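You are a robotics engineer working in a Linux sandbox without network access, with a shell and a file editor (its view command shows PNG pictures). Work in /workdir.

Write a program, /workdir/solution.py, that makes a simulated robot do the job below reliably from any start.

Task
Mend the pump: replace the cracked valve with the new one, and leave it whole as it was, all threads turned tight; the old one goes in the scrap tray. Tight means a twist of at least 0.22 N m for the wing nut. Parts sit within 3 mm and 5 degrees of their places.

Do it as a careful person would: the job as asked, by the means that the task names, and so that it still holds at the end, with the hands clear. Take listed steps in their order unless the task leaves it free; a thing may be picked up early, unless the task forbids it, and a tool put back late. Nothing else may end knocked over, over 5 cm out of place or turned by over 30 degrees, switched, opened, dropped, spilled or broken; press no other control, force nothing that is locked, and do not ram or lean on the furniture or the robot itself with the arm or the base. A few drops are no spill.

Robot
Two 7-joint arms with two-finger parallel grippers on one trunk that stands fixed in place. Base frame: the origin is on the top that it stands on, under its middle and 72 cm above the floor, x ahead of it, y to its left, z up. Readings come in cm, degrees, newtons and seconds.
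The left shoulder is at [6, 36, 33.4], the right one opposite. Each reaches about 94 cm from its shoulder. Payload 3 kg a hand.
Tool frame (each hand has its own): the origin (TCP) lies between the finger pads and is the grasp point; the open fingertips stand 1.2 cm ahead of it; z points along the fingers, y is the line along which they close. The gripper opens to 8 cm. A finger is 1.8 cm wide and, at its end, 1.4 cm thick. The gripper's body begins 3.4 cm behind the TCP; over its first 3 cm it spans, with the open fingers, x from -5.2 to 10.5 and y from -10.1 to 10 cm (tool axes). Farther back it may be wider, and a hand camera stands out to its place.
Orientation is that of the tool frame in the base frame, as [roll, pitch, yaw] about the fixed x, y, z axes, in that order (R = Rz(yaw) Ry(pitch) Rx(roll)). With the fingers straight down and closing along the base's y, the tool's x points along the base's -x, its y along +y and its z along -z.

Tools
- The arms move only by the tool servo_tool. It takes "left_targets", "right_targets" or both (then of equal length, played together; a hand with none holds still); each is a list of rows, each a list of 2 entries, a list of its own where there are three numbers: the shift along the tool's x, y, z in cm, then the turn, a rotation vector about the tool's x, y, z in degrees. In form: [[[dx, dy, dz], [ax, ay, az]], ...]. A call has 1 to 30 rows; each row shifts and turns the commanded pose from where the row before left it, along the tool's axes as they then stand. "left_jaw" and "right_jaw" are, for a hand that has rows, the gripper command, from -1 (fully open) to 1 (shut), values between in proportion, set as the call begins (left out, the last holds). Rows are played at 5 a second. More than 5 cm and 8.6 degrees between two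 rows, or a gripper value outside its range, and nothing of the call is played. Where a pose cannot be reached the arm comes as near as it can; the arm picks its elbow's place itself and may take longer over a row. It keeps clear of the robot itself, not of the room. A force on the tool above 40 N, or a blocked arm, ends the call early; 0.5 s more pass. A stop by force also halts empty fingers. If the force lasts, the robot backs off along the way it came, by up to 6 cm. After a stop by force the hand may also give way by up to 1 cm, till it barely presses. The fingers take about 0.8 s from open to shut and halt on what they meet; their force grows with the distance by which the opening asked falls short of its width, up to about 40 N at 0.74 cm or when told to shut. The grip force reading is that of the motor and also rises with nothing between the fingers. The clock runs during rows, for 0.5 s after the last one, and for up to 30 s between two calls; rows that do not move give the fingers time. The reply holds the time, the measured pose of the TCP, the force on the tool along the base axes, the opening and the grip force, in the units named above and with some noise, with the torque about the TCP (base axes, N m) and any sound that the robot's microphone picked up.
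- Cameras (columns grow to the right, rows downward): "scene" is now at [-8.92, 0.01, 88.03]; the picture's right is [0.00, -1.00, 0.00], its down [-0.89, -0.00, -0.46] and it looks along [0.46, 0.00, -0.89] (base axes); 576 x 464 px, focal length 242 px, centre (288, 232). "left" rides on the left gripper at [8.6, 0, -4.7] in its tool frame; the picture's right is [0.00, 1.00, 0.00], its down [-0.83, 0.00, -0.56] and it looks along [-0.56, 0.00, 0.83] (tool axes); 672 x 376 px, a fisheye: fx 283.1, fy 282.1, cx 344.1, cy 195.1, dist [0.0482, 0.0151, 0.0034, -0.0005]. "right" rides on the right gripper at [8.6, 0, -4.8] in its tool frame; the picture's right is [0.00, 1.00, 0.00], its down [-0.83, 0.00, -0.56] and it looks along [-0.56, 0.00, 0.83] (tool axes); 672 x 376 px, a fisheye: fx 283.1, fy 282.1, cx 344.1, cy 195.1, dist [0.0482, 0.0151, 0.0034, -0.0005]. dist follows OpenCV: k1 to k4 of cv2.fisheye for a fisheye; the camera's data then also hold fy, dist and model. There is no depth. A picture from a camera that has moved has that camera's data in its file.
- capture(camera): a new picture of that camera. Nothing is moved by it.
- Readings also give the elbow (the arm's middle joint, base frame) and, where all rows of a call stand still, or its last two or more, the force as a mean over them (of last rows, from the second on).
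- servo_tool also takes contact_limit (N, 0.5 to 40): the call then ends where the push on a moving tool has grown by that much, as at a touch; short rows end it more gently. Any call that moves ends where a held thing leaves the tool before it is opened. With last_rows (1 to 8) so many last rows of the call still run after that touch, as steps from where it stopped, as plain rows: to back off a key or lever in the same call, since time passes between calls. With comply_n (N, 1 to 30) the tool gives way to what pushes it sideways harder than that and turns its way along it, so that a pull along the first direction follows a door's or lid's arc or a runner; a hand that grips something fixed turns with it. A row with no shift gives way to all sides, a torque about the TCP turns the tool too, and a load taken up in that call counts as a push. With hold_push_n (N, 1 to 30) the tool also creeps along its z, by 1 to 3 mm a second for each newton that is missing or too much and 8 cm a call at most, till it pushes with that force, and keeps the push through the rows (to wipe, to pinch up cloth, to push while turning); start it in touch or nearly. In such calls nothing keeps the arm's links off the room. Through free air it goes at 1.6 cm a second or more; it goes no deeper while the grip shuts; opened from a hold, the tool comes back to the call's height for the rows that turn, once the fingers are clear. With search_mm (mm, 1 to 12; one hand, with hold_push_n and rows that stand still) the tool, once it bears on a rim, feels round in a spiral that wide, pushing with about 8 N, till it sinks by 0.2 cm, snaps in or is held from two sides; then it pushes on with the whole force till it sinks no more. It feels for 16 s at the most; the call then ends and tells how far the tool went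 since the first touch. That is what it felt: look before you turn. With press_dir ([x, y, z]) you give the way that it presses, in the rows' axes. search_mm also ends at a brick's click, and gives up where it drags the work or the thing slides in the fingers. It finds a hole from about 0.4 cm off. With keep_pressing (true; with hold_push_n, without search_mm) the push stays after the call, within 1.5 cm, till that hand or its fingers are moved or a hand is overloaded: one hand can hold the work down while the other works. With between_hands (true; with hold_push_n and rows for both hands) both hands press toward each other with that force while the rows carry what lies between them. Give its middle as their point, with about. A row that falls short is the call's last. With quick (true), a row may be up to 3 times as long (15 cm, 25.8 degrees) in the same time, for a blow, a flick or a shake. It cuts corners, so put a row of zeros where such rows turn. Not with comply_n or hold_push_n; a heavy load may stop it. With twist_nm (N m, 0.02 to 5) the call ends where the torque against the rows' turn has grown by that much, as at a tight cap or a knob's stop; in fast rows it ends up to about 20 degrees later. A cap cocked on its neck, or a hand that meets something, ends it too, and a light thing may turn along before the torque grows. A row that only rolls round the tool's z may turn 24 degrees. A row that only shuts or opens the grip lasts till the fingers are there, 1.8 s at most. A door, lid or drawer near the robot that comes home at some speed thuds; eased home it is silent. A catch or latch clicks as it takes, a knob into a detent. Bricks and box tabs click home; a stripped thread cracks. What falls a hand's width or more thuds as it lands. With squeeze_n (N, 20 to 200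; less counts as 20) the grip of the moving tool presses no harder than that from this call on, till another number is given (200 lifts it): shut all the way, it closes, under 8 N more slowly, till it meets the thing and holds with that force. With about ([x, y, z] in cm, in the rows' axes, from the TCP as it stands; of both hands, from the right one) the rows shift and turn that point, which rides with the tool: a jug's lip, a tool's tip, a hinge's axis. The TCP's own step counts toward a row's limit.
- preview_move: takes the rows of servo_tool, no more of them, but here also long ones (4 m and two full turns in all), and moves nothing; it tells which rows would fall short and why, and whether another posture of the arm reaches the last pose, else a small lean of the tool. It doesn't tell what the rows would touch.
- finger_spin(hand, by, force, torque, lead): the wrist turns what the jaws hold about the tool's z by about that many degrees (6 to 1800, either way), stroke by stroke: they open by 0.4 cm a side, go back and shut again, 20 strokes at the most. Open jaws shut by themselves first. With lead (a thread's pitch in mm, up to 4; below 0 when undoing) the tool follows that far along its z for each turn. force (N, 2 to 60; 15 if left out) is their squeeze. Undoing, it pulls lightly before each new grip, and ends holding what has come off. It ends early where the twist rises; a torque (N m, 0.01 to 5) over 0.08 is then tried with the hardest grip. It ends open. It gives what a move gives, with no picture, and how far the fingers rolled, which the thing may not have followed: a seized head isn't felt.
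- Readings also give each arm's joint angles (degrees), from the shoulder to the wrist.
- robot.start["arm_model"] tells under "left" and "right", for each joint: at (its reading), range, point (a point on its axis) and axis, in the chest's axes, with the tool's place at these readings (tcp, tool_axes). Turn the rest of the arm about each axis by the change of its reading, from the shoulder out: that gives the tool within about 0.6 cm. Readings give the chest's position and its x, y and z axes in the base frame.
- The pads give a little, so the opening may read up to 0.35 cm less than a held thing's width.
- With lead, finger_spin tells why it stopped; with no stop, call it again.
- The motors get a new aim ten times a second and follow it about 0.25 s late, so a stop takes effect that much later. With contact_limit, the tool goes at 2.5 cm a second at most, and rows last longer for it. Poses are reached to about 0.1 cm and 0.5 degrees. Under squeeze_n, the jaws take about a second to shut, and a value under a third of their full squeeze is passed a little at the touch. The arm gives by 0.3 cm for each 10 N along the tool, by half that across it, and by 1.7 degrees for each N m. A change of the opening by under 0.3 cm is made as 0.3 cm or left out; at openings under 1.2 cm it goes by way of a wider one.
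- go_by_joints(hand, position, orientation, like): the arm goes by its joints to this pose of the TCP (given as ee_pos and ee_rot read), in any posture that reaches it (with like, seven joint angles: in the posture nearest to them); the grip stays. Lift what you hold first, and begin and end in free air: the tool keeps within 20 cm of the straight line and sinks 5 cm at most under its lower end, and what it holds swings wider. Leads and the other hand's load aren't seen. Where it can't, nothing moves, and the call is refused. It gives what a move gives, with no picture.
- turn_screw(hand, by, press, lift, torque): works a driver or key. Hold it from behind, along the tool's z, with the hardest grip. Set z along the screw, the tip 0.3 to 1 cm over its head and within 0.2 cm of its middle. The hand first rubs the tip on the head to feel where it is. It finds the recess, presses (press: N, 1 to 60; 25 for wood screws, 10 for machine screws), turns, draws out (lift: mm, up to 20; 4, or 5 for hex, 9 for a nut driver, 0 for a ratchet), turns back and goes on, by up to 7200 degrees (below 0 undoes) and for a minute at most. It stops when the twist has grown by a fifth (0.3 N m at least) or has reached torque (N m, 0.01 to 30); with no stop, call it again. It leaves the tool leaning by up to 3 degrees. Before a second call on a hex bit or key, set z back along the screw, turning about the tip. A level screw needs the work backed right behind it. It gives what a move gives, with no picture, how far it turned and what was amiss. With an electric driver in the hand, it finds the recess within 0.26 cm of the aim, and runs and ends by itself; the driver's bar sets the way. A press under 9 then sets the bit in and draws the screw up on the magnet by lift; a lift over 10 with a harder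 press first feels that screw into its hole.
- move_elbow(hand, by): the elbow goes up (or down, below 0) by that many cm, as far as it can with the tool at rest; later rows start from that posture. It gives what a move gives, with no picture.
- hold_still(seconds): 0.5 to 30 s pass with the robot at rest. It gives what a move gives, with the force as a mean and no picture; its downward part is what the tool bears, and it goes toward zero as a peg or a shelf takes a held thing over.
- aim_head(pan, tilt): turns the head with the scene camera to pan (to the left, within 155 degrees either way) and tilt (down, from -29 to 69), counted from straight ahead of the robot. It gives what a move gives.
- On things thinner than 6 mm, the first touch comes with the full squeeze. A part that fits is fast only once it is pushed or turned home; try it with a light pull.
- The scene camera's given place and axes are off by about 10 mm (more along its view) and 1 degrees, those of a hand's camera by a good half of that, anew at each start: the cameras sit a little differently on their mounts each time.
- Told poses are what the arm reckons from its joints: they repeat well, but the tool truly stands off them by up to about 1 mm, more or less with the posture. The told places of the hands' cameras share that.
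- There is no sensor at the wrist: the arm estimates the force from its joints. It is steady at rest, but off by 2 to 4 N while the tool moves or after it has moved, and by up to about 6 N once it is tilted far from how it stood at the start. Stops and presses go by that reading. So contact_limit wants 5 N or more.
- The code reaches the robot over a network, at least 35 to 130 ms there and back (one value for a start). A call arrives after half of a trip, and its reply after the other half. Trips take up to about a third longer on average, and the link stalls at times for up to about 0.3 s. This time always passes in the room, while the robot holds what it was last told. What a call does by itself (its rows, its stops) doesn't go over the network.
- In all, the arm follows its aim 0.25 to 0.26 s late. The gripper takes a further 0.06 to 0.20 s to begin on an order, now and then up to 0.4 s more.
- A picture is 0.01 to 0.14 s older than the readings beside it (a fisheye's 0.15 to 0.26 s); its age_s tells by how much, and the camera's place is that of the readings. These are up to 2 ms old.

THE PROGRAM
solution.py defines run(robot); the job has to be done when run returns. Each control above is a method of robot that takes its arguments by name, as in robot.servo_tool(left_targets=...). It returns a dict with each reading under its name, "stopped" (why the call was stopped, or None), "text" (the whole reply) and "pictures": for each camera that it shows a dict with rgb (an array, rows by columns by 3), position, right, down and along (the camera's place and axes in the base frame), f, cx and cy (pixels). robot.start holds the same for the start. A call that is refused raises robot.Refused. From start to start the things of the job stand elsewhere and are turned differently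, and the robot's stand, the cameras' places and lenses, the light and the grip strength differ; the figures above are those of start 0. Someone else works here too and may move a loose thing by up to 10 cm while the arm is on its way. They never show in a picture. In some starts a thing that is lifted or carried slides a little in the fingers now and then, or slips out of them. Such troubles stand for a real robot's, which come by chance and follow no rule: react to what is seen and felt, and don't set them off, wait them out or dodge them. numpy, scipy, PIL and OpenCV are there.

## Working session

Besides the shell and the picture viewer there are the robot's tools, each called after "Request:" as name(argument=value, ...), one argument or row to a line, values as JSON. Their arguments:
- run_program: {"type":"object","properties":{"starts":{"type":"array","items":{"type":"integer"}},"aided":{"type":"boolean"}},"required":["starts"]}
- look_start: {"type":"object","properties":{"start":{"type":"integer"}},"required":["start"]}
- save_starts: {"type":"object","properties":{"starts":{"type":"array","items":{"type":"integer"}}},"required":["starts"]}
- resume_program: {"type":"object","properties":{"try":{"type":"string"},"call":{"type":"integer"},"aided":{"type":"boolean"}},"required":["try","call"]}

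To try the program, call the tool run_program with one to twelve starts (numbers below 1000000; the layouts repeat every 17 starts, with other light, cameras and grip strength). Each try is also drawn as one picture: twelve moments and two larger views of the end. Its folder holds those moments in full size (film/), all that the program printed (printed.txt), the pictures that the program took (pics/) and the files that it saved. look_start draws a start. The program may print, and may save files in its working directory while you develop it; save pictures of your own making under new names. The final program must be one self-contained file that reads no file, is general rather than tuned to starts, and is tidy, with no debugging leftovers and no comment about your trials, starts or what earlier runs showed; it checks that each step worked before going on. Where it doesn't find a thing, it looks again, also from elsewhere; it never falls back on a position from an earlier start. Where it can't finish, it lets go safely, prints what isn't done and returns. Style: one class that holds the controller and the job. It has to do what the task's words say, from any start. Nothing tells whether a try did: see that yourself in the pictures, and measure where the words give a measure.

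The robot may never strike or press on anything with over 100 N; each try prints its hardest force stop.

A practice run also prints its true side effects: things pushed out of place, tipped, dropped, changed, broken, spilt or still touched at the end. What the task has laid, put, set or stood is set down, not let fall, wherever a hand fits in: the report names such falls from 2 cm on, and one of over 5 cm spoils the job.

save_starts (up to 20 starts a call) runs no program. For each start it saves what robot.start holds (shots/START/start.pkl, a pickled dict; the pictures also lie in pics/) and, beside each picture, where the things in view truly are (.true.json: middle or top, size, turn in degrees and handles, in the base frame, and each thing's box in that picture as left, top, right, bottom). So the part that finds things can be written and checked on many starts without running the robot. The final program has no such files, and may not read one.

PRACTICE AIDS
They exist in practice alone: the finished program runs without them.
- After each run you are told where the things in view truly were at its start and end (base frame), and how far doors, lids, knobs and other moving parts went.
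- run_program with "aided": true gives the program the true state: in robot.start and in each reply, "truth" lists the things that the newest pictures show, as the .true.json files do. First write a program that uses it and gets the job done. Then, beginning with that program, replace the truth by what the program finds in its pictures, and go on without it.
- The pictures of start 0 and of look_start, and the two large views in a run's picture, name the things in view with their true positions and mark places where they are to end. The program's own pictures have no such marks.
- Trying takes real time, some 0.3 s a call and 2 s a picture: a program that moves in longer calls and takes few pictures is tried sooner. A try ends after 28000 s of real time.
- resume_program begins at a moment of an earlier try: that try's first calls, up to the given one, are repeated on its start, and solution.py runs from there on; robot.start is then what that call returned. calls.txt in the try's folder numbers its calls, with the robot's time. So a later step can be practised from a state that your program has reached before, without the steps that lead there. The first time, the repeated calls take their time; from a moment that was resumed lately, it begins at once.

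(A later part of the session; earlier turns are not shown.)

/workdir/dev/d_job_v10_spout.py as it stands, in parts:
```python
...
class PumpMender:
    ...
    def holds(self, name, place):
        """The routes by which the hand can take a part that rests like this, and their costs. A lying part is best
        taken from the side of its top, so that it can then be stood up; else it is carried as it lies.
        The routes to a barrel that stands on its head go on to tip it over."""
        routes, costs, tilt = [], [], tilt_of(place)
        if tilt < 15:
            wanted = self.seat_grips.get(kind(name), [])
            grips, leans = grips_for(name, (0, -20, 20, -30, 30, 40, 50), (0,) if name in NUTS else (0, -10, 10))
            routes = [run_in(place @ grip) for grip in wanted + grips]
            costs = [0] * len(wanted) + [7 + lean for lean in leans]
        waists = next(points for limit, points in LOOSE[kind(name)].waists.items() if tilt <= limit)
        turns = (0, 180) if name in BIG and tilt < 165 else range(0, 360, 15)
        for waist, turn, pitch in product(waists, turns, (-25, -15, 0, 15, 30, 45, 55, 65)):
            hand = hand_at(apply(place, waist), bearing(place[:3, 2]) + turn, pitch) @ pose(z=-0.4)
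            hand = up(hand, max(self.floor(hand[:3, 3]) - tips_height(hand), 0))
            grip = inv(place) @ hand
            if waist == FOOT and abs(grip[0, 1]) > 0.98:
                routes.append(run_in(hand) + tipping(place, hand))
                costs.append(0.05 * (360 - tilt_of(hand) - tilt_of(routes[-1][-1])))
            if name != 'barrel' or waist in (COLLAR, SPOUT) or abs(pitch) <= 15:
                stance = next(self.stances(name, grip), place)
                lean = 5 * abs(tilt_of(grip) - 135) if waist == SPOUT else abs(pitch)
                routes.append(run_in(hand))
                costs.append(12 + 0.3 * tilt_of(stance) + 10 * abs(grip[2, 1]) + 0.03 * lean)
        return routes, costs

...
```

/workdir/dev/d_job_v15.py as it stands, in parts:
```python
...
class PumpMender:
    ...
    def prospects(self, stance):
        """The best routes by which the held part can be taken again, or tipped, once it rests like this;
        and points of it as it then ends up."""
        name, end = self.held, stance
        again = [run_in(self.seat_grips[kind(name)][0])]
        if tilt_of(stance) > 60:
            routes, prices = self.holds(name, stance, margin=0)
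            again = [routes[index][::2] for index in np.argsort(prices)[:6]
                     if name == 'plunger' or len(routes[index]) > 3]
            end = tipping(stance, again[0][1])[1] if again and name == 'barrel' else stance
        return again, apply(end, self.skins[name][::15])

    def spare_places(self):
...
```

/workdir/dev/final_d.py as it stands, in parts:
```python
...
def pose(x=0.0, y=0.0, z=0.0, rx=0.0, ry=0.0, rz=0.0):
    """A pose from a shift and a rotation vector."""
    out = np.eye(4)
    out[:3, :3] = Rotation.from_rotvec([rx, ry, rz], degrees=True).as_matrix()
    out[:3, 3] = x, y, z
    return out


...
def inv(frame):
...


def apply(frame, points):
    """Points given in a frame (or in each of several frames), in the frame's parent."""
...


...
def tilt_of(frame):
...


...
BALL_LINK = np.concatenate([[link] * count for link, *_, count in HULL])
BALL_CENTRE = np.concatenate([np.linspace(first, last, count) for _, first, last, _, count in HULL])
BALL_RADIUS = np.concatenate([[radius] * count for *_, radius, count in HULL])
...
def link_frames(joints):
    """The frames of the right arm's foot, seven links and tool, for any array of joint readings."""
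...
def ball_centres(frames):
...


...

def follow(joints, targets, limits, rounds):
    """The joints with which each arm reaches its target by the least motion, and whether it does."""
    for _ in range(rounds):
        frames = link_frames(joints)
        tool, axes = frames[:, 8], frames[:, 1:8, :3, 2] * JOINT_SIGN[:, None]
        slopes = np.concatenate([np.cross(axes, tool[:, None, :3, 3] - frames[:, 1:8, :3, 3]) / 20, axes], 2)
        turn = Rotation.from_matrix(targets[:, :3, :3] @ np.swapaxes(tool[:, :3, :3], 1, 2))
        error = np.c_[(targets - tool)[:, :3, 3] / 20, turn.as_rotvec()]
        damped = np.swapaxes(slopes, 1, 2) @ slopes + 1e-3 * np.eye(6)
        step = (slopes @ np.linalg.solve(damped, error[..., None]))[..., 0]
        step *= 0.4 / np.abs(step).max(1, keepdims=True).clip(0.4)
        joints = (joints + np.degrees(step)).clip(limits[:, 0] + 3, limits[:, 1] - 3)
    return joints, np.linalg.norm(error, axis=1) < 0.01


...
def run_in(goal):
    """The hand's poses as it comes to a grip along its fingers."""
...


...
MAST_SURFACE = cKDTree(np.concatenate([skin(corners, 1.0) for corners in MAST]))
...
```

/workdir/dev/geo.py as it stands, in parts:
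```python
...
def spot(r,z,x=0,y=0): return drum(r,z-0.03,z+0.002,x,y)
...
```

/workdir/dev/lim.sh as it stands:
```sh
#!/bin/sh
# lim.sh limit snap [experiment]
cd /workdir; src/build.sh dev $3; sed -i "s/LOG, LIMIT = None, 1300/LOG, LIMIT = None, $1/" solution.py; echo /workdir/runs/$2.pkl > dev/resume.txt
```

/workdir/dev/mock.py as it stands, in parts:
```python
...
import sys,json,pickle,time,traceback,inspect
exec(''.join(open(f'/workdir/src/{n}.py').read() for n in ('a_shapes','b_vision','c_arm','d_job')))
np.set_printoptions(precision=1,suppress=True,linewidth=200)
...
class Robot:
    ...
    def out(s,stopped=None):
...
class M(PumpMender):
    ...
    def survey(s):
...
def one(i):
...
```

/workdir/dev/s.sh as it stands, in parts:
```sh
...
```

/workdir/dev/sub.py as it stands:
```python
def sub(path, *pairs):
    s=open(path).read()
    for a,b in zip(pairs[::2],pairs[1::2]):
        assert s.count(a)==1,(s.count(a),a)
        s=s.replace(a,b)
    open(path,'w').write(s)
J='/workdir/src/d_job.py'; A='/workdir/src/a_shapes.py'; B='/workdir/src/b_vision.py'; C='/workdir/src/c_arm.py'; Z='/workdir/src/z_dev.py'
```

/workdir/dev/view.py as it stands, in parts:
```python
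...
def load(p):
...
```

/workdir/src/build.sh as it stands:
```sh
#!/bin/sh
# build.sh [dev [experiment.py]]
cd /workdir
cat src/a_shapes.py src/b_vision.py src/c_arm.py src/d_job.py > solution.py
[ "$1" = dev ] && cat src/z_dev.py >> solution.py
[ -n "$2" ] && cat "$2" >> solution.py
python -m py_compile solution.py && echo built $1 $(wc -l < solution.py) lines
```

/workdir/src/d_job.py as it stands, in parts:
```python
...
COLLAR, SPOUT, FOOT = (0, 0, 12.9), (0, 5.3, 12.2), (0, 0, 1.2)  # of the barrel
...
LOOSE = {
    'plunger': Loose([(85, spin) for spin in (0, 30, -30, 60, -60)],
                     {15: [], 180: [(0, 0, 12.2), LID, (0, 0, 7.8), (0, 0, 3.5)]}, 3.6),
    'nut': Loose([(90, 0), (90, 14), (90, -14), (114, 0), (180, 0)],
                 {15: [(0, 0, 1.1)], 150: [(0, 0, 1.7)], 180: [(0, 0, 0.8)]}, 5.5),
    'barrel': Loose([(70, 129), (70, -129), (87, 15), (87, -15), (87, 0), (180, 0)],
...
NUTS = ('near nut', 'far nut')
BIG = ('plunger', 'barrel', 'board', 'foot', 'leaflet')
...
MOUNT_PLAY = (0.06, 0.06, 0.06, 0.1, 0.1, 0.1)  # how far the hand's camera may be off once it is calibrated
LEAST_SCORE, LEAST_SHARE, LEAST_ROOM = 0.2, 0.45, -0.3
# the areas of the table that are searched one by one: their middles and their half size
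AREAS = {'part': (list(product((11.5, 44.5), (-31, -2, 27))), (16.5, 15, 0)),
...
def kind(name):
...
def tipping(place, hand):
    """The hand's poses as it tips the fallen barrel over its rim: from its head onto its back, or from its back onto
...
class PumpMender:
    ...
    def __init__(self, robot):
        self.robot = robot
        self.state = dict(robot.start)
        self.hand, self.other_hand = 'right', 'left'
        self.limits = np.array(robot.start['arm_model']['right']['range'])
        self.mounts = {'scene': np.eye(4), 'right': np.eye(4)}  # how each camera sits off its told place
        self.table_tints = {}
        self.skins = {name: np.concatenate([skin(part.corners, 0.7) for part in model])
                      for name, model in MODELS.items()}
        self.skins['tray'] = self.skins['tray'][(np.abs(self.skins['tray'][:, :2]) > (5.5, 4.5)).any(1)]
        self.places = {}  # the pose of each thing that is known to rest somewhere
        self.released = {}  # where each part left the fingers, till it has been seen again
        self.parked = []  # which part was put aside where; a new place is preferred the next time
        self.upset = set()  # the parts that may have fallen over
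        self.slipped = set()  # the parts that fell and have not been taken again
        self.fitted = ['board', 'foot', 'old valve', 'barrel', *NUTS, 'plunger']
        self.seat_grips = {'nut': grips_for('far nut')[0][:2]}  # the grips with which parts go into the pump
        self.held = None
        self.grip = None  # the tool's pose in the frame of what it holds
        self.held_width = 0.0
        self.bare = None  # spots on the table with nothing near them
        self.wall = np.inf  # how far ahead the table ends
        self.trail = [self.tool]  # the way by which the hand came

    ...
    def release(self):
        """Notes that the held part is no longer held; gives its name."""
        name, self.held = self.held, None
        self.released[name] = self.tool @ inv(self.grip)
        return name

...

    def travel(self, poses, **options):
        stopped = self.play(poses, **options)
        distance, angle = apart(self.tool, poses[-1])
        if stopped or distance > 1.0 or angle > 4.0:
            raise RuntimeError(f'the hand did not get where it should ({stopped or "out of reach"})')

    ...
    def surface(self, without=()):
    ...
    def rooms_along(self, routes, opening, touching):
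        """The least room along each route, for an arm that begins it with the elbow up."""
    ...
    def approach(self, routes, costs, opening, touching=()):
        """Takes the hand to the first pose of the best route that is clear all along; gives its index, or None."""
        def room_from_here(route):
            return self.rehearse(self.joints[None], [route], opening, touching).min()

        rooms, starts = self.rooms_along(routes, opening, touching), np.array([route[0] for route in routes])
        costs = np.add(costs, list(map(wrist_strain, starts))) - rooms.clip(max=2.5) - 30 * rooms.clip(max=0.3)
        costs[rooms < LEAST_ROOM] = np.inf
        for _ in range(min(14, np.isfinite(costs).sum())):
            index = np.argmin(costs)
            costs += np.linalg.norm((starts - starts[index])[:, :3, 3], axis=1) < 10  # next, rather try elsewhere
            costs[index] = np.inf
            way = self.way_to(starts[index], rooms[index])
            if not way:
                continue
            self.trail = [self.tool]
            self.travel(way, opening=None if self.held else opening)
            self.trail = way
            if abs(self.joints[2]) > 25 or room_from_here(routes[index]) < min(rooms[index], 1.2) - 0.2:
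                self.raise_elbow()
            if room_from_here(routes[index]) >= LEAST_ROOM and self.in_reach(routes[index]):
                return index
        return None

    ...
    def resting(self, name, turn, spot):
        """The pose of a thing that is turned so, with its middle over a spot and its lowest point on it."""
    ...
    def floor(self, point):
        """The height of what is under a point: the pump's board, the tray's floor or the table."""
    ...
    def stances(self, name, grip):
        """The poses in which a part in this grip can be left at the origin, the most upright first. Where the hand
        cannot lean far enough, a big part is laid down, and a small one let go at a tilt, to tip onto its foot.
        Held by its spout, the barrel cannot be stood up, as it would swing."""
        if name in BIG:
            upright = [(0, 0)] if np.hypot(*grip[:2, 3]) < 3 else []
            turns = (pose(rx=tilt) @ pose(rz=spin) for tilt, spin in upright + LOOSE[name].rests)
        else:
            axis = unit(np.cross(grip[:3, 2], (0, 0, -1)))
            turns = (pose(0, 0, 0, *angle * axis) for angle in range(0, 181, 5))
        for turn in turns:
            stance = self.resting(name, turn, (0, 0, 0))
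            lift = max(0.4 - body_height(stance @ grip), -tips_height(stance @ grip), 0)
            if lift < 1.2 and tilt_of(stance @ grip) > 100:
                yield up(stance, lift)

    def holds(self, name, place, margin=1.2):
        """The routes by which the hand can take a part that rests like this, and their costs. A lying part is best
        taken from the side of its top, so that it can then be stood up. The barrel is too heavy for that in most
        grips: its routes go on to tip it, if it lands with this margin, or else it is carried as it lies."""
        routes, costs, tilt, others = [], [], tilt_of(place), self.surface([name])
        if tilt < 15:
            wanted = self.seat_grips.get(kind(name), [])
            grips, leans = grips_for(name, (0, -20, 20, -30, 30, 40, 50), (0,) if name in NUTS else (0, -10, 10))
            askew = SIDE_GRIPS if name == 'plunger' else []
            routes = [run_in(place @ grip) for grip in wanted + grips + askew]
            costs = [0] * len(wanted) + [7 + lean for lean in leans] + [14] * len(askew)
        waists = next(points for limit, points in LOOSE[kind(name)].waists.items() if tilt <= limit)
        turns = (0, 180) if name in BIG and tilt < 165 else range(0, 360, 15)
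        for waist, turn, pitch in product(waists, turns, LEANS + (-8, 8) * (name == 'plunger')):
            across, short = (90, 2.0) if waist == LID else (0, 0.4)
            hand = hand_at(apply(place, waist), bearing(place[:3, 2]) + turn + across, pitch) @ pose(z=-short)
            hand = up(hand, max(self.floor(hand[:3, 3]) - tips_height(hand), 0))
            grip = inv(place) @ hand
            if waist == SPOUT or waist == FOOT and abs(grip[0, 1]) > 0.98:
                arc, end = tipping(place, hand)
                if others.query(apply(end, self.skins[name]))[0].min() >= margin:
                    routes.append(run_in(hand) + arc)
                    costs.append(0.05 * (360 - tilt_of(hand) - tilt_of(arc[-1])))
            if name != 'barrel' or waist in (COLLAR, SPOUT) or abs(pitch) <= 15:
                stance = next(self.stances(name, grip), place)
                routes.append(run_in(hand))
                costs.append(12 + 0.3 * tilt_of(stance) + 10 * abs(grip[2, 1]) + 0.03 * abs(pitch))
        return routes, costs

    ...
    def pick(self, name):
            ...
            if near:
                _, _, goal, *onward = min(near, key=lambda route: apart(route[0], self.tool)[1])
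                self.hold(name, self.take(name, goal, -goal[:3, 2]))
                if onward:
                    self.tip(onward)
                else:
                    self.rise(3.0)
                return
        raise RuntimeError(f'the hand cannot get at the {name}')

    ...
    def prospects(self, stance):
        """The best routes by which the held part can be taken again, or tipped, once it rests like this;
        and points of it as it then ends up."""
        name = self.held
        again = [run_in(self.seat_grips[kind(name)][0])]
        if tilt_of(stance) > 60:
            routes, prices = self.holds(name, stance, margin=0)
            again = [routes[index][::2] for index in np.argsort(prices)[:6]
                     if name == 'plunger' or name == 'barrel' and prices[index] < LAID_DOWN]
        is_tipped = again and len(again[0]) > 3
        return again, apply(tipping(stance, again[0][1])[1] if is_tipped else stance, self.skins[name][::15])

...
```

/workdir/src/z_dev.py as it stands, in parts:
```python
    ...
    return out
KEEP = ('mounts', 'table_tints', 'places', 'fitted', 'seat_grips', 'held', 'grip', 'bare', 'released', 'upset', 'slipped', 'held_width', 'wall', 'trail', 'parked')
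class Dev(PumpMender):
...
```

```bash
cd /workdir; python - <<'EOF'
exec(open('/workdir/dev/sub.py').read())
sub(J,
"""LEAST_SCORE, LEAST_SHARE, LEAST_ROOM = 0.2, 0.45, -0.3
""",
"""LEAST_SCORE, LEAST_SHARE = 0.2, 0.45
LEAST_ROOM, TIGHT_ROOM = -0.3, -1.4  # the hull is larger than the arm: so much overlap is safe, and worth feeling out
""",
"""        self.fitted = ['board', 'foot', 'old valve', 'barrel', *NUTS, 'plunger']
""",
"""        self.cramped = None  # a part to which neither hand has a clear way
        self.fitted = ['board', 'foot', 'old valve', 'barrel', *NUTS, 'plunger']
""",
"""        name, self.held = self.held, None
""",
"""        name, self.held, self.cramped = self.held, None, None
""",
"""    def travel(self, poses, **options):
        stopped""",
"""    def travel(self, poses, **options):
        \"\"\"A move that has to arrive; to and from a cramped place it goes slowly, and ends at a touch.\"\"\"
        if self.cramped:
            options.setdefault('contact_limit', 12)
        stopped""",
"""        rooms, starts = self.rooms_along(routes, opening, touching), np.array([route[0] for route in routes])
""",
"""        least = TIGHT_ROOM if self.cramped in touching else LEAST_ROOM
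        rooms, starts = self.rooms_along(routes, opening, touching), np.array([route[0] for route in routes])
""",
"""        costs[rooms < LEAST_ROOM] = np.inf""","""        costs[rooms < least] = np.inf""",
"""            if room_from_here(routes[index]) >= LEAST_ROOM and""","""            if room_from_here(routes[index]) >= least and""",
"""        raise RuntimeError(f'the hand cannot get at the {name}')""",
"""        self.cramped = name if stuck > 1 else self.cramped
        raise RuntimeError(f'the hand cannot get at the {name}')""")
sub(Z,"'trail', 'parked')","'trail', 'parked', 'cramped')")
EOF
dev/lim.sh 760 058_start220/snap_255
```

```text
built dev 1746 lines
```

Request:
resume_program(
  try="runs/058_start220",
  call=255,
  aided=true,
)

```text
start 220: the program ran to its end; ended at 761 s after 162 calls; force stops 0; side effects: gp nut is still touched; picture: runs/061_start220/film.png
truly, at the start (base frame, cm): new valve middle [16.7, -3.5, 1.1], turned -153.0 degrees; pump barrel middle [8.9, 15.0, 12.6], turned -90.0 degrees; pump plunger middle [12.0, 15.0, 17.9], turned -90.0 degrees; wing nut middle [12.0, 21.4, 20.1], turned -90.0 degrees; wing nut middle [12.0, 8.6, 20.1], turned -90.0 degrees; scrap top [4.0, -21.0, 0.4], turned 0.0 degrees; leaflet middle [32.0, 42.5, 13.3], turned -89.0 degrees
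truly, at the end (base frame, cm): new valve middle [12.1, 15.0, 6.1], turned -90.0 degrees; pump barrel middle [8.9, 15.0, 12.7], turned -91.0 degrees; pump plunger middle [42.0, -30.0, 8.1], turned -100.0 degrees; wing nut middle [12.0, 21.4, 20.1], turned -40.0 degrees; wing nut middle [12.0, 8.6, 20.1], turned 129.0 degrees; cracked valve middle [4.4, -20.4, 1.5], turned -138.0 degrees; scrap top [4.0, -21.0, 0.4], turned 0.0 degrees; scrap tray middle [4.0, -21.0, 1.1], turned 0.0 degrees
Trying to put in the far nut: the hand cannot get at the far nut
CRASH KeyError('out of time')
```

```bash
cd /workdir; cp dev/final_d.py solution.py; K=nut dev/s.sh 061_start220 "put in the far nut" "run the far" 200 170 | grep -v "move<lower" | head -70
```

```text
=== put in the far nut (snap_255) t=363.8 cpu=1
 view_257 nut[21.0,23.2,0.8]/-46/90 nut[34.1,2.0,1.2]/99/0
 sight far nut [20.13 22.33 0.82] yaw 135 tilt 90 upset
 reach NONE of 192 best room -1.1
 view_259 nut[21.0,23.2,0.8]/-46/90 nut[34.1,2.0,1.2]/99/0
 sight far nut [20.12 22.33 0.84] yaw 135 tilt 90 upset
 reach NONE of 192 best room -1.2
 view_261 nut[21.0,23.2,0.8]/-46/90 nut[34.1,2.0,1.2]/99/0
 sight far nut [20.11 22.33 0.84] yaw 135 tilt 91 upset
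#263 380.2 reach 23 {jaw1.0} p[35.99,-26.02,42.0] r[-179.8,0.2,-135.0] F[-1.0,3.0,-0.9] Tz0.02 w0.0 
 reach [ 36. -26. 42.] yaw 45 lean [0. 0.] room 4.0 of 16
 reach NONE of 192 best room -1.8
!!! RuntimeError('the hand cannot get at the far nut') ['bring:1583','pick:1287']
#267 386.4 back_off<<module><_run_code 1 p[12.17,24.72,115.19] r[1.5,80.1,-59.7] F[-0.4,2.3,3.4] Tz-0.58 w8.0 left joints allow a turn about the tool's z of: [220.0,-130.
=== put in the far nut (snap_277) t=396.5 cpu=9
#281 442.2 pick 30 {lim12,jaw-0.38} p[34.86,3.88,35.44] r[-159.3,9.3,-34.9] F[-1.0,0.8,0.5] Tz0.01 w5.52 
#282 457.5 pick 11 {lim12,jaw-0.38} p[23.56,23.5,6.95] r[179.6,14.8,14.4] F[-1.0,0.7,0.2] Tz0.22 w5.52 
 reach [21.42 23.55 1.4 ] yaw 195 lean [ -0. -15.] room -1.2 of 192
 view_285 nut[20.9,23.2,0.8]/-41/90 nut[34.1,2.0,1.2]/99/0
 sight far nut [20.15 22.22 0.78] yaw 139 tilt 90 upset
#286 460.9 move<settle<take 1 {lim12} p[22.76,24.04,7.04] r[-179.9,14.7,19.0] F[-0.5,0.8,-1.4] Tz0.07 w5.52 
#287 462.5 move<take<pick 2 {lim12} p[22.1,23.75,4.38] r[-179.9,15.2,19.1] F[-1.1,2.0,0.3] Tz0.14 w5.52 
#288 464.5 take<pick<bring 4 {lim12} p[21.5,23.63,1.7] r[-179.7,14.8,19.0] F[-0.4,-0.4,-1.2] Tz0.08 w5.52 STOP stopped in row 4 : the arm was blocked (forearm on somethin
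#289 466.1 take<pick<bring 1 {jaw1.0} p[21.49,23.63,1.7] r[-179.7,14.8,19.0] F[-0.4,-0.4,-0.9] Tz0.09 w3.38 the right forearm leant on something,up to 4 N | 
#292 512.5 reach 30 {lim12} p[34.73,-22.62,78.17] r[-127.9,41.8,-89.0] F[-2.9,0.1,-0.3] Tz-0.15 w3.38 
#293 545.8 reach 30 {lim12} p[41.4,-5.94,16.33] r[-141.1,-46.3,-49.7] F[-0.1,1.8,0.1] Tz-0.08 w3.38 
#294 550.0 reach 3 {lim12} p[41.39,-5.97,7.17] r[-141.1,-46.3,-49.7] F[-0.2,0.6,1.2] Tz0.09 w3.38 
 reach [41.43 -5.98 3.26] yaw 160 lean [23.78 52.39] room 0.4 of 1620
 view_303 nut[41.9,-6.1,6.2]/-99/20 nut[34.1,2.0,1.2]/99/0
 load moved in hand by [-0. 0.03 -0.08 0.01 0.32 -0.07]
#304 560.4 set_down<put_aside<insert 3 {lim15} p[41.49,-5.92,4.17] r[-141.0,-46.2,-49.7] F[-2.9,0.2,-0.1] Tz0.16 w3.38 
#305 561.7 set_down<put_aside<insert 4 {lim6} p[41.53,-5.98,3.29] r[-141.7,-45.9,-49.3] F[-2.3,-0.6,0.0] Tz0.11 w3.38 
#307 563.8 move<let_go<set_down 3 p[36.51,-5.82,6.51] r[-141.7,-45.9,-49.7] F[-0.6,2.0,-0.7] Tz-0.18 w5.17 
 view_309 nut[41.7,-6.0,1.2]/-104/0 nut[34.1,2.0,1.2]/99/0
 sight far nut [41.8 -5.99 0. ] yaw 75 tilt 0 
#311 574.6 pick 21 {jaw-0.38} p[41.79,-5.93,7.57] r[-179.9,0.0,-104.6] F[-0.1,2.4,-1.5] Tz-0.02 w5.47 
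 reach [41.8 -5.99 1.5 ] yaw 75 lean [0. 0.] room 2.2 of 236
 view_314 nut[41.7,-6.0,1.2]/-104/0 nut[34.1,2.0,1.2]/99/0
 sight far nut [41.75 -5.97 0. ] yaw 75 tilt 0 
#315 577.5 move<take<pick 2 p[41.78,-5.96,4.47] r[180.0,-0.1,-105.1] F[-2.7,1.0,-0.6] Tz0.01 w5.47 
#316 579.3 take<pick<bring 3 {lim12} p[41.77,-5.97,1.51] r[180.0,-0.1,-105.1] F[-0.6,1.9,-0.2] Tz0.19 w5.47 
#317 580.6 take<pick<bring 1 {jaw1.0} p[41.76,-5.97,1.52] r[-179.9,-0.1,-105.1] F[-0.6,1.9,-0.2] Tz0.19 w1.5 
#320 586.4 insert 16 p[12.11,21.43,25.22] r[-179.7,0.0,-25.6] F[-0.8,0.5,-1.4] Tz0.07 w1.5 
 reach [12.04 21.44 21.14] yaw 155 lean [0.11 0.1 ] room 0.6 of 144
 view_325 nut[12.1,21.4,24.9]/-25/0 nut[34.1,2.0,1.2]/99/0
 load moved in hand by [-0. 0.04 -0.07 0.05 0.02 -0.34]
 view_328 nut[12.0,21.4,22.5]/-25/0 nut[34.1,2.0,1.2]/99/0
 load moved in hand by [-0. -0.01 -0.01 -0.16 -0.08 0.1 ]
#329 593.2 move<settle<lower 1 p[12.15,21.46,22.34] r[179.8,-0.2,-26.2] F[-1.1,0.5,-1.1] Tz0.2 w1.5 
#330 593.9 move<settle<lower 1 p[12.03,21.42,22.33] r[-179.5,-0.4,-26.2] F[-0.6,-0.3,-0.7] Tz0.2 w1.5 
#331 595.7 lower<insert<bring 6 {lim7} p[12.07,21.41,21.14] r[-179.8,0.1,-25.7] F[-0.8,-1.3,4.4] Tz0.08 w1.5 
 view_333 nut[12.0,21.4,20.8]/-25/0 nut[34.1,2.0,1.2]/99/0
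 load moved in hand by [-0. 0. -0. 0.13 0.34 -0.07]
#335 599.5 move<let_go<lower 3 p[12.01,21.38,24.9] r[-179.8,0.1,-25.7] F[-1.7,1.8,-3.3] Tz0.03 w3.3 
 view_337 nut[12.0,21.4,20.8]/-25/0 nut[34.1,2.0,1.2]/99/0
 seat far nut [ 0.02 0.1 -0. -0.03 -0.04 65.34]
```

```bash
cd /workdir; grep "^#28[89] \|^#290 " runs/061_start220/log.txt | sed 's/.*q\[/q[/' | cut -c1-420; python - <<'EOF'
import pickle,glob
for n in (257,285,303,309,325):
    v=pickle.load(open(f'/workdir/runs/061_start220/view_{n}.pkl','rb'))
    print(n,[(t.get('centre'),t['yaw'],t.get('tilt')) for t in v['truth'] if t['name']=='leaflet'])
EOF
```

```text
q[  78   44   -5  102   22   45 -142] STOP stopped in row 4 (right hand): the arm was blocked (forearm on something outside); the commanded pose is now the measured one the right forearm leant on something, up to 11 N | stops so far: 1 | stopped in row 4 (right hand): the arm was blocked (forearm on something outside); the commanded pose is now the measured one
q[  78   44   -5  102   22   45 -142]  the right forearm leant on something, up to 4 N | stops so far: 1
q[  78   40   -5  103   21   47 -141]  stops so far: 1
257 [([32.0, 42.5, 13.3], -89.0, 0)]
285 [([31.2, 46.7, 13.3], -90.0, 0)]
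303 []
309 []
325 [([31.2, 48.0, 13.3], -91.0, 0)]
```

View /workdir/runs/061_start220/film.png

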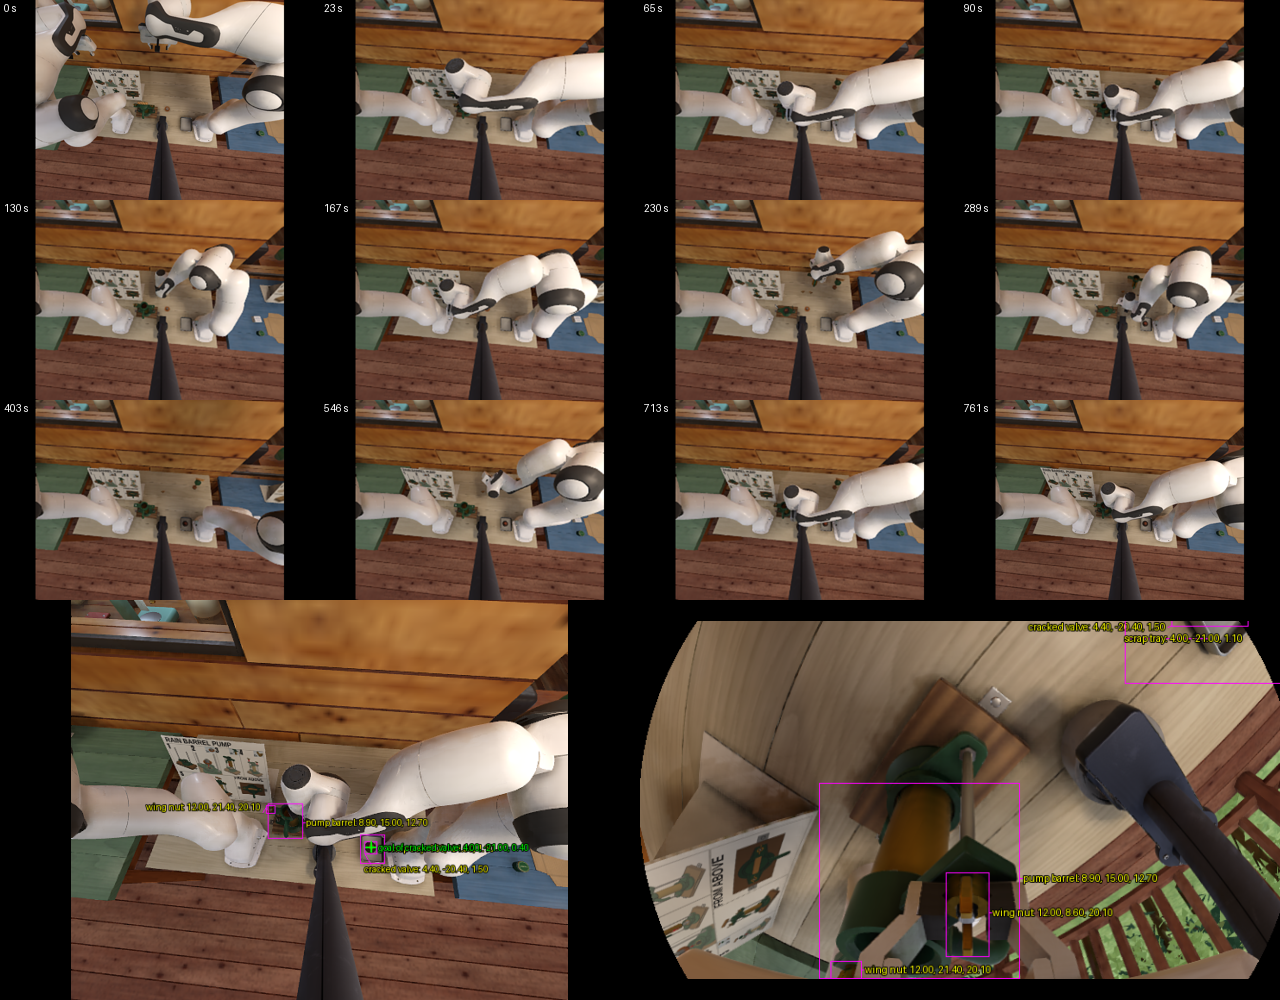

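```bash
cd /workdir; cat > dev/t16e.py <<'EOF'
exec(open('/workdir/dev/mock.py').read().split("def one(i)")[0])
m=M(220%17)
for q,ly in (([78,44,-5,102,22,45,-142],42.5),([78,44,-5,102,22,45,-142],47.6),([78,44,-5,102,22,45,-142],48)):
    L=pose(31.2 if ly>43 else 32,ly,0,rz=90); pts=apply(L,m.skins['leaflet']); tree=cKDTree(pts)
    b=ball_centres(link_frames(np.array(q,float))); d,i=tree.query(b); r=d-BALL_RADIUS; k=np.argsort(r)[:4]
    print(ly,[(int(BALL_LINK[j]),b[j].round(1).tolist(),round(float(r[j]),1),pts[i[j]].round(1).tolist()) for j in k])
import json
t=[t for t in json.load(open('/workdir/shots/16/pics/000_scene.true.json'))['things'] if t['name']=='leaflet'][0]; print(t)
EOF
OMP_NUM_THREADS=1 python dev/t16e.py; python - <<'EOF'
import pickle
from PIL import Image
W=Image.new('RGB',(1344,376))
for i,(r,n) in enumerate((('061_start220',285),('058_start220',295))):
    W.paste(Image.fromarray(pickle.load(open(f'/workdir/runs/{r}/view_{n}.pkl','rb'))['lens']['rgb']),(672*i,0))
W.save('/workdir/dev/v.png')
EOF
```

```text
42.5 [(8, [27.5, 25.7, 8.2], -0.6, [27.2, 25.4, 8.1]), (8, [26.6, 25.4, 9.0], -0.2, [27.4, 25.4, 8.8]), (8, [24.0, 20.4, 7.2], -0.2, [25.9, 21.5, 6.0]), (8, [23.4, 22.2, 7.2], 0.0, [25.8, 22.1, 6.0])]
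47.6 [(8, [26.6, 25.4, 9.0], 0.2, [26.8, 26.6, 9.0]), (7, [24.5, 24.6, 14.3], 0.4, [28.5, 26.6, 12.0]), (8, [27.5, 25.7, 8.2], 0.4, [26.6, 26.6, 8.5]), (8, [22.1, 25.8, 7.2], 0.5, [24.7, 26.6, 5.4])]
48 [(7, [24.5, 24.6, 14.3], 0.5, [28.5, 27.0, 12.0]), (8, [22.1, 25.8, 7.2], 0.6, [24.7, 27.0, 5.4]), (8, [26.6, 25.4, 9.0], 0.6, [26.8, 27.0, 9.0]), (8, [27.5, 25.7, 8.2], 0.7, [26.6, 27.0, 8.5])]
{'name': 'leaflet', 'centre': [32.0, 42.5, 13.3], 'size': [42.0, 19.3, 26.5], 'yaw': -89.0, 'tilt': 0, 'foot_top_z': [0.0, 26.5], 'box': [40, 154, 215, 240]}
```

View /workdir/dev/v.png

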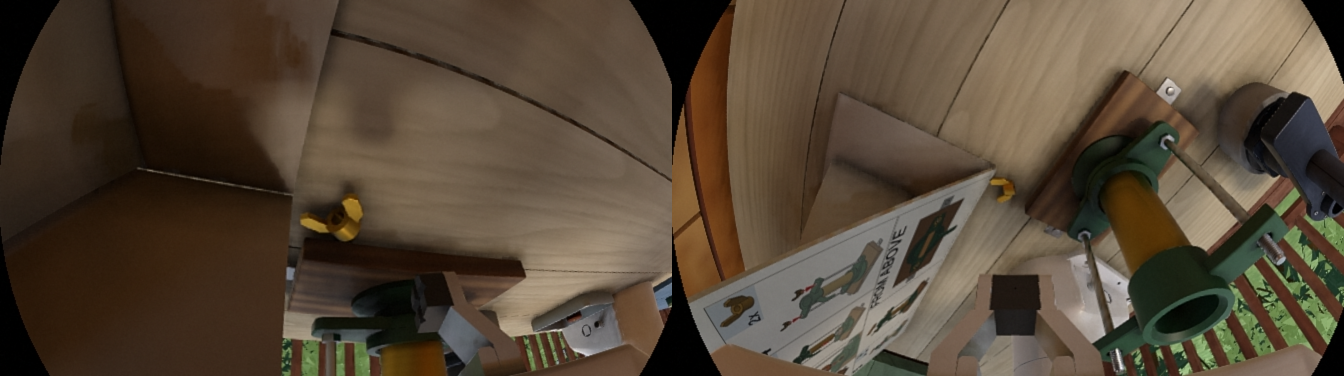

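```bash
cd /workdir; cp dev/d_job_v15.py src/d_job.py; python - <<'EOF'
exec(open('/workdir/dev/sub.py').read())
sub(Z,"'trail', 'parked', 'cramped')","'trail', 'parked')")
sub(J,
"""        name, end = self.held, stance
        again = [run_in(self.seat_grips[kind(name)][0])]
        if tilt_of(stance) > 60:
            routes, prices = self.holds(name, stance, margin=0)
            again = [routes[index][::2] for index in np.argsort(prices)[:6]
                     if name == 'plunger' or len(routes[index]) > 3]
            end = tipping(stance, again[0][1])[1] if again and name == 'barrel' else stance
        return again, apply(end, self.skins[name][::15])
""",
"""        name = self.held
        again = [run_in(self.seat_grips[kind(name)][0])]
        if tilt_of(stance) > 60:
            routes, prices = self.holds(name, stance, margin=0)
            again = [routes[index][::2] for index in np.argsort(prices)[:6] if name in BIG]
        is_tipped = again and len(again[0]) > 3
        return again, apply(tipping(stance, again[0][1])[1] if is_tipped else stance, self.skins[name][::15])
""")
EOF
cat > dev/t16f.py <<'EOF'
exec(open('/workdir/dev/mock.py').read().split("def one(i)")[0])
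v=pickle.load(open('/workdir/runs/058_start220/view_259.pkl','rb'))
m=M(220%17); m.__dict__.update(v['state']); m.state['left_joint angles']=v['ql']; m.state['right_joint angles']=v['q']
name='far nut'; P0=m.places.pop(name); tree=m.surface()
for rest in ((70,129),(70,-129)):
    st=m.resting('barrel',pose(rx=rest[0])@pose(rz=rest[1]),(0,0,0)); r,c=m.holds('barrel',st,0)
    print(rest,[(round(float(c[k]),1),round(180-tilt_of(r[k][2])),round(float(apply(inv(st),r[k][2][:3,3])[2]),1)) for k in np.argsort(c)[:12]])
def cell(a):
    x,y=a; spot=np.array((x,y,0.)); spot[2]=m.floor(spot)
    P=m.resting(name,pose(rz=(x*37+y*53)%360)@pose(rx=90),spot) if x else P0
    pts=apply(P,m.skins[name]); 
    if x and (tree.query(pts[pts[:,2]>spot[2]+.6])[0].min()<.4 or MAST_SURFACE.query(pts)[0].min()<.4 or np.hypot(x-4,y-36)<9): return '    .    '
    m.places[name]=P; routes,_=m.holds(name,P); r0=m.rooms_along(routes,5.5,[name,'table']).max()
    if r0>=-.3: return '    ok   '
    R=[[T@pose(y=s) for T in r] for r in routes for s in (-2.2,2.2)]
    return f"{r0:4.1f}/{m.rooms_along(R,8,[name,'table']).max():4.1f}"
from multiprocessing import Pool
print(cell((0,0)))
xs=range(30,1,-3); ys=range(30,-1,-3)
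with Pool(2) as p: out=p.map(cell,list(product(xs,ys)),1)
print('   '+' '.join(f'{y:9d}' for y in ys))
for i,x in enumerate(xs): print(f'{x:2d} '+' '.join(out[i*len(ys):(i+1)*len(ys)]))
EOF
OMP_NUM_THREADS=1 python dev/t16f.py
```

```text
(70, 129) [(12.0, 0, 13.0), (12.0, 0, 13.0), (12.0, 0, 3.6), (12.5, 15, 13.1), (12.5, 15, 3.7), (12.5, 15, 13.1), (12.8, 25, 13.2), (12.9, 30, 13.2), (13.4, 45, 13.3), (13.7, 55, 13.3), (14.0, 65, 13.3), (33.0, 0, 3.6)]
(70, -129) [(12.0, 0, 13.0), (12.0, 0, 13.0), (12.0, 0, 3.6), (12.5, 15, 13.1), (12.5, 15, 3.7), (12.5, 15, 13.1), (12.8, 25, 13.2), (12.9, 30, 13.2), (13.4, 45, 13.3), (13.7, 55, 13.3), (14.0, 65, 13.3), (33.0, 0, 3.6)]
-1.1/-1.2
          30        27        24        21        18        15        12         9         6         3         0
30 -2.5/-2.2 -1.6/-1.1 -1.1/-1.0 -0.9/ 0.2     ok        ok        ok        ok        ok        ok        ok   
27 -2.4/-2.2 -1.4/-1.3 -1.1/-0.4     ok        ok        ok        ok        ok        ok        ok        ok   
24     .         .         .         .         ok        ok        ok        ok        ok        ok        ok   
21 -1.2/-1.1     .     -1.0/-1.1 -0.9/-0.6 -0.4/ 0.1     ok        ok        ok        ok        ok        ok   
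18 -1.1/-1.1 -1.0/-1.0     .         .         .         .         .         .         .         ok        ok   
15 -1.6/-0.6 -1.1/-0.6 -1.0/ 0.1 -1.2/-0.7     .         .         .     -0.5/ 0.2     ok        ok        ok   
12 -3.2/-2.5 -1.3/-1.9 -2.0/-2.2     .         .         .         .         .         ok    -0.4/-0.3     ok   
 9     .     -2.9/-2.9 -2.5/-1.8     .         .         .         .         .     -0.6/-0.6 -0.6/-0.6 -1.0/ 0.3
 6     .     -3.3/-3.3     .         .         .         .         .         .         .         .         .    
 3     .     -4.0/-3.6 -2.4/-1.8 -1.9/-1.2 -2.1/-2.0 -1.9/-1.5 -1.5/-0.9 -1.6/-0.8     .         .         .    
```

```bash
cd /workdir; python - <<'EOF'
exec(open('/workdir/dev/sub.py').read())
sub(J,
"""        Held by its spout, the barrel cannot be stood up, as it would swing.\"\"\"
        if name in BIG:
            upright = [(0, 0)] if np.hypot(*grip[:2, 3]) < 3 else []
""",
"""        The barrel can only be stood up by its collar; in other grips it would swing.\"\"\"
        if name in BIG:
            upright = [(0, 0)] if name == 'plunger' or np.linalg.norm(grip[:3, 3] - COLLAR) < 3 else []
""",
"""            grip = inv(place) @ hand
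            if waist == SPOUT""",
"""            grip = inv(place) @ hand
            if body_room(itself, grip) < 0.1:
                continue
            if waist == SPOUT""",
"""        routes, costs, tilt, others = [], [], tilt_of(place), self.surface([name])
""",
"""        routes, costs, tilt = [], [], tilt_of(place)
        itself, others = cKDTree(self.skins[name]), self.surface([name])
""",
"""            again = [routes[index][::2] for index in np.argsort(prices)[:6] if name in BIG]
""",
"""            again = [routes[index][::2] for index in np.argsort(prices)[:6]
                     if name in BIG and prices[index] < min(prices) + 8]
""")
sub(C,
"""def follow(joints""",
"""def body_room(surface, hand):
    \"\"\"How far the hand's body is from the nearest point of a surface.\"\"\"
    return (surface.query(apply(hand, BALL_CENTRE))[0] - BALL_RADIUS)[BALL_LINK == 8].min()


def follow(joints""")
EOF
cat > dev/t16g.py <<'EOF'
exec(open('/workdir/dev/mock.py').read().split("def one(i)")[0])
m=M(16); m.survey()
for n in ('barrel','plunger'):
  for rest in LOOSE[n].rests:
    st=m.resting(n,pose(rx=rest[0])@pose(rz=rest[1]),(0,0,0)); r,c=m.holds(n,st,0)
    print(n,rest,len(r),[(round(float(c[k])),len(r[k]),round(180-tilt_of(r[k][2])),round(float(apply(inv(st),r[k][2][:3,3])[2]))) for k in np.argsort(c)[:7]])
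EOF
OMP_NUM_THREADS=1 python dev/t16g.py
```

```text
barrel (70, 129) 8 [(12, 3, 15, 13), (12, 3, 15, 13), (13, 3, 25, 13), (13, 3, 30, 13), (13, 3, 45, 13), (14, 3, 55, 13), (14, 3, 65, 13)]
barrel (70, -129) 8 [(12, 3, 15, 13), (12, 3, 15, 13), (13, 3, 25, 13), (13, 3, 30, 13), (13, 3, 45, 13), (14, 3, 55, 13), (14, 3, 65, 13)]
barrel (87, 15) 19 [(3, 15, 30, 12), (3, 15, 25, 12), (3, 15, 0, 12), (3, 15, 45, 12), (3, 15, 15, 12), (3, 15, 15, 12), (3, 15, 0, 12)]
barrel (87, -15) 19 [(3, 15, 30, 12), (3, 15, 25, 12), (3, 15, 0, 12), (3, 15, 45, 12), (3, 15, 15, 12), (3, 15, 15, 12), (3, 15, 0, 12)]
barrel (87, 0) 15 [(3, 15, 30, 12), (3, 15, 25, 12), (3, 15, 45, 12), (3, 15, 15, 12), (3, 15, 15, 12), (3, 15, 55, 13), (3, 15, 65, 13)]
barrel (180, 0) 88 [(1, 15, 25, 1), (1, 15, 30, 1), (1, 15, 15, 1), (1, 15, 0, 1), (2, 15, 15, 1), (2, 15, 0, 1), (3, 15, 45, 1)]
plunger (85, 0) 54 [(12, 3, 8, 12), (12, 3, 8, 12), (12, 3, 8, 8), (12, 3, 15, 12), (12, 3, 15, 8), (12, 3, 15, 12), (13, 3, 25, 12)]
plunger (85, 30) 52 [(12, 3, 8, 12), (12, 3, 8, 12), (12, 3, 8, 8), (12, 3, 15, 12), (12, 3, 15, 8), (12, 3, 15, 12), (13, 3, 25, 12)]
plunger (85, -30) 52 [(12, 3, 8, 12), (12, 3, 8, 12), (12, 3, 8, 8), (12, 3, 15, 12), (12, 3, 15, 8), (12, 3, 15, 12), (13, 3, 25, 12)]
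plunger (85, 60) 46 [(12, 3, 8, 12), (12, 3, 8, 12), (12, 3, 8, 8), (12, 3, 15, 8), (38, 3, 0, 8), (38, 3, 0, 8), (38, 3, 0, 12)]
plunger (85, -60) 47 [(12, 3, 8, 12), (12, 3, 8, 12), (12, 3, 8, 8), (12, 3, 15, 8), (38, 3, 0, 8), (38, 3, 0, 8), (38, 3, 0, 12)]
```

```bash
cd /workdir; export OMP_NUM_THREADS=1; python - <<'EOF'
exec(open('/workdir/dev/sub.py').read())
sub(J,
"""        rooms, starts = self.rooms_along(routes, opening, touching), np.array([route[0] for route in routes])
""",
"""        if not routes:
            return None
        rooms, starts = self.rooms_along(routes, opening, touching), np.array([route[0] for route in routes])
""")
EOF
mkdir -p dev/old; cp src/a_shapes.py src/b_vision.py src/c_arm.py dev/old/; cp dev/d_job_v15.py dev/old/d_job.py
sed 's#/workdir/src/{n}#/workdir/dev/old/{n}#' dev/mock.py > dev/old/mock.py; sed 's#/workdir/dev/mock.py#/workdir/dev/old/mock.py#' dev/mockfall.py > dev/old/mockfall.py
K="204 205 210 211 216 217 222 223 228 229 234 235 240 241"
echo NEW; timeout 280 python dev/mockfall.py barrel $K | cut -c1-130; echo OLD; timeout 280 python dev/old/mockfall.py barrel $K | cut -c1-130
```

```text
NEW
ok barrel 204 rest (70, 129) at [ 37. -17.] top 64 ['70', '0'] 47s
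ok barrel 205 rest (70, -129) at [ 21. -28.] top -56 ['0'] 23s
ok barrel 210 rest (70, 129) at [ 29. -30.] top 76 ['0'] 17s
ok barrel 211 rest (70, -129) at [ 38. -11.] top 113 ['0'] 16s
ok barrel 216 rest (70, 129) at [ 25. -23.] top 151 ['0'] 16s
ok barrel 217 rest (70, -129) at [ 36. -20.] top 168 ['0'] 17s
ok barrel 222 rest (70, 129) at [ 32. -13.] top -128 ['0'] 26s
ok barrel 223 rest (70, -129) at [ 32. -33.] top 161 ['0'] 16s
ok barrel 228 rest (70, 129) at [ 28. -35.] top 180 ['0'] 82s
ok barrel 229 rest (70, -129) at [ 18. -34.] top 133 ['0'] 16s
ok barrel 234 rest (70, 129) at [ 24. -34.] top 91 ['0'] 16s
ok barrel 235 rest (70, -129) at [ 19. -41.] top -128 ['0', '70', '0'] 60s
ok barrel 240 rest (70, 129) at [ 23. -30.] top 97 ['0'] 16s
ok barrel 241 rest (70, -129) at [ 33. -29.] top -10 ['70', '0'] 83s
OLD
ok barrel 204 rest (70, 129) at [ 37. -17.] top 64 ['70', '0'] 41s
ok barrel 205 rest (70, -129) at [ 21. -28.] top -56 ['0'] 23s
ok barrel 210 rest (70, 129) at [ 29. -30.] top 76 ['0'] 17s
ok barrel 211 rest (70, -129) at [ 38. -11.] top 113 ['0'] 16s
ok barrel 216 rest (70, 129) at [ 25. -23.] top 151 ['0'] 16s
ok barrel 217 rest (70, -129) at [ 36. -20.] top 168 ['0'] 17s
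ok barrel 222 rest (70, 129) at [ 32. -13.] top -128 ['0'] 26s
ok barrel 223 rest (70, -129) at [ 32. -33.] top 161 ['0'] 16s
ok barrel 228 rest (70, 129) at [ 28. -35.] top 180 ['0'] 82s
ok barrel 229 rest (70, -129) at [ 18. -34.] top 133 ['0'] 16s
ok barrel 234 rest (70, 129) at [ 24. -34.] top 91 ['0'] 16s
ok barrel 235 rest (70, -129) at [ 19. -41.] top -128 ['0', '70', '0'] 83s
ok barrel 240 rest (70, 129) at [ 23. -30.] top 97 ['0'] 16s
ok barrel 241 rest (70, -129) at [ 33. -29.] top -10 ['70', '70', '0'] 104s
```

```bash
cd /workdir; export OMP_NUM_THREADS=1; (timeout 330 python dev/mockfall.py barrel 200 201 202 203 206 207 208 209 213 214 215 218; timeout 200 python dev/mockfall.py plunger 10) | cut -c1-120; dev/lim.sh 560 057_start220/snap_241
```

```text
ok plunger 0 rest (85, 0) at [ 17. -53.] top -84 ['0'] 31s
ok plunger 1 rest (85, 30) at [ 35. -47.] top -108 ['0'] 19s
ok plunger 2 rest (85, -30) at [ 18. -10.] top -57 ['0'] 17s
ok plunger 3 rest (85, 60) at [ 16. -11.] top 120 ['0'] 30s
ok plunger 4 rest (85, -60) at [23. -1.] top -61 ['0'] 20s
ok plunger 5 rest (85, 0) at [ 31. -27.] top 13 ['0'] 17s
ok plunger 6 rest (85, 30) at [ 19. -35.] top 45 ['0'] 25s
ok plunger 7 rest (85, -30) at [ 33. -12.] top -9 ['0'] 23s
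ok plunger 8 rest (85, 60) at [ 36. -37.] top -166 ['0'] 19s
ok plunger 9 rest (85, -60) at [ 17. -22.] top -170 ['0'] 20s
built dev 1748 lines
```

Request:
resume_program(
  try="runs/057_start220",
  call=241,
  aided=true,
)

```text
start 220: the program ran to its end; ended at 561 s after 94 calls; force stops 0; side effects: none; picture: runs/062_start220/film.png
truly, at the start (base frame, cm): new valve middle [16.7, -3.5, 1.1], turned -153.0 degrees; pump barrel middle [8.9, 15.0, 12.6], turned -90.0 degrees; pump plunger middle [12.0, 15.0, 17.9], turned -90.0 degrees; wing nut middle [12.0, 21.4, 20.1], turned -90.0 degrees; wing nut middle [12.0, 8.6, 20.1], turned -90.0 degrees; scrap top [4.0, -21.0, 0.4], turned 0.0 degrees; leaflet middle [32.0, 42.5, 13.3], turned -89.0 degrees
truly, at the end (base frame, cm): pump barrel middle [8.9, 15.0, 12.7], turned -90.0 degrees; wing nut middle [29.9, -5.8, 1.2], turned 87.0 degrees; wing nut middle [34.0, 1.9, 1.2], turned 82.0 degrees; cracked valve middle [4.4, -20.7, 1.5], turned -130.0 degrees; scrap top [4.0, -21.0, 0.4], turned 0.0 degrees; scrap tray middle [4.0, -21.0, 1.1], turned 0.0 degrees
Trying to put in the barrel: something is in the way of the barrel
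CRASH KeyError('out of time')
```

```bash
cd /workdir; cp dev/final_d.py solution.py; K=barrel dev/s.sh 062_start220 "put in the barrel" "put in the far" 200 130 | grep "reach \[\|view_\|!!!\|seat\|===" | head -40
```

```text
=== put in the barrel (snap_241) t=384.9 cpu=1
 view_243 barrel[39.7,11.9,3.1]/-143/70
 reach [42.18 7.68 3.87] yaw 151 lean [ 0. -15.] room 0.2 of 8
 view_248 barrel[39.7,11.9,3.1]/-143/70
 reach [43.58 1.59 4.03] yaw 90 lean [ -0.8 -14.81] room 3.1 of 1692
!!! RuntimeError('something is in the way of the barrel') ['bring:1587','insert:1422','put_aside:1370','set_down:1299']
=== put in the barrel (snap_260) t=427.0 cpu=25
 reach [43.58 1.59 4.03] yaw 90 lean [ -0.8 -14.81] room 3.1 of 1692
 view_269 barrel[45.7,5.4,3.1]/156/70
 reach [43.3 10.32 7.18] yaw 90 lean [-0. 15.] room -0.2 of 8
 view_274 barrel[45.7,5.4,3.1]/156/70
 reach [41.72 4.24 13.09] yaw 102 lean [ -0.06 -54.67] room 2.5 of 2016
 view_285 barrel[43.6,7.0,11.2]/140/0
 view_291 barrel[43.7,6.9,7.3]/140/0
 reach [41.65 4.67 12.9 ] yaw 98 lean [-0. 0.] room 1.2 of 88
 view_296 barrel[43.7,6.9,7.3]/140/0
 reach [12.05 14.99 18.35] yaw 228 lean [0.1 0.01] room 2.5 of 1
 view_309 barrel[8.9,14.9,29.6]/-88/1
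 view_313 barrel[8.9,15.0,16.0]/-89/0
 view_324 barrel[8.9,15.0,12.7]/-90/0
 view_328 barrel[8.9,15.0,12.7]/-90/0
 seat barrel [-0.02 0.04 -0. 0.03 0.06 0.23]
```

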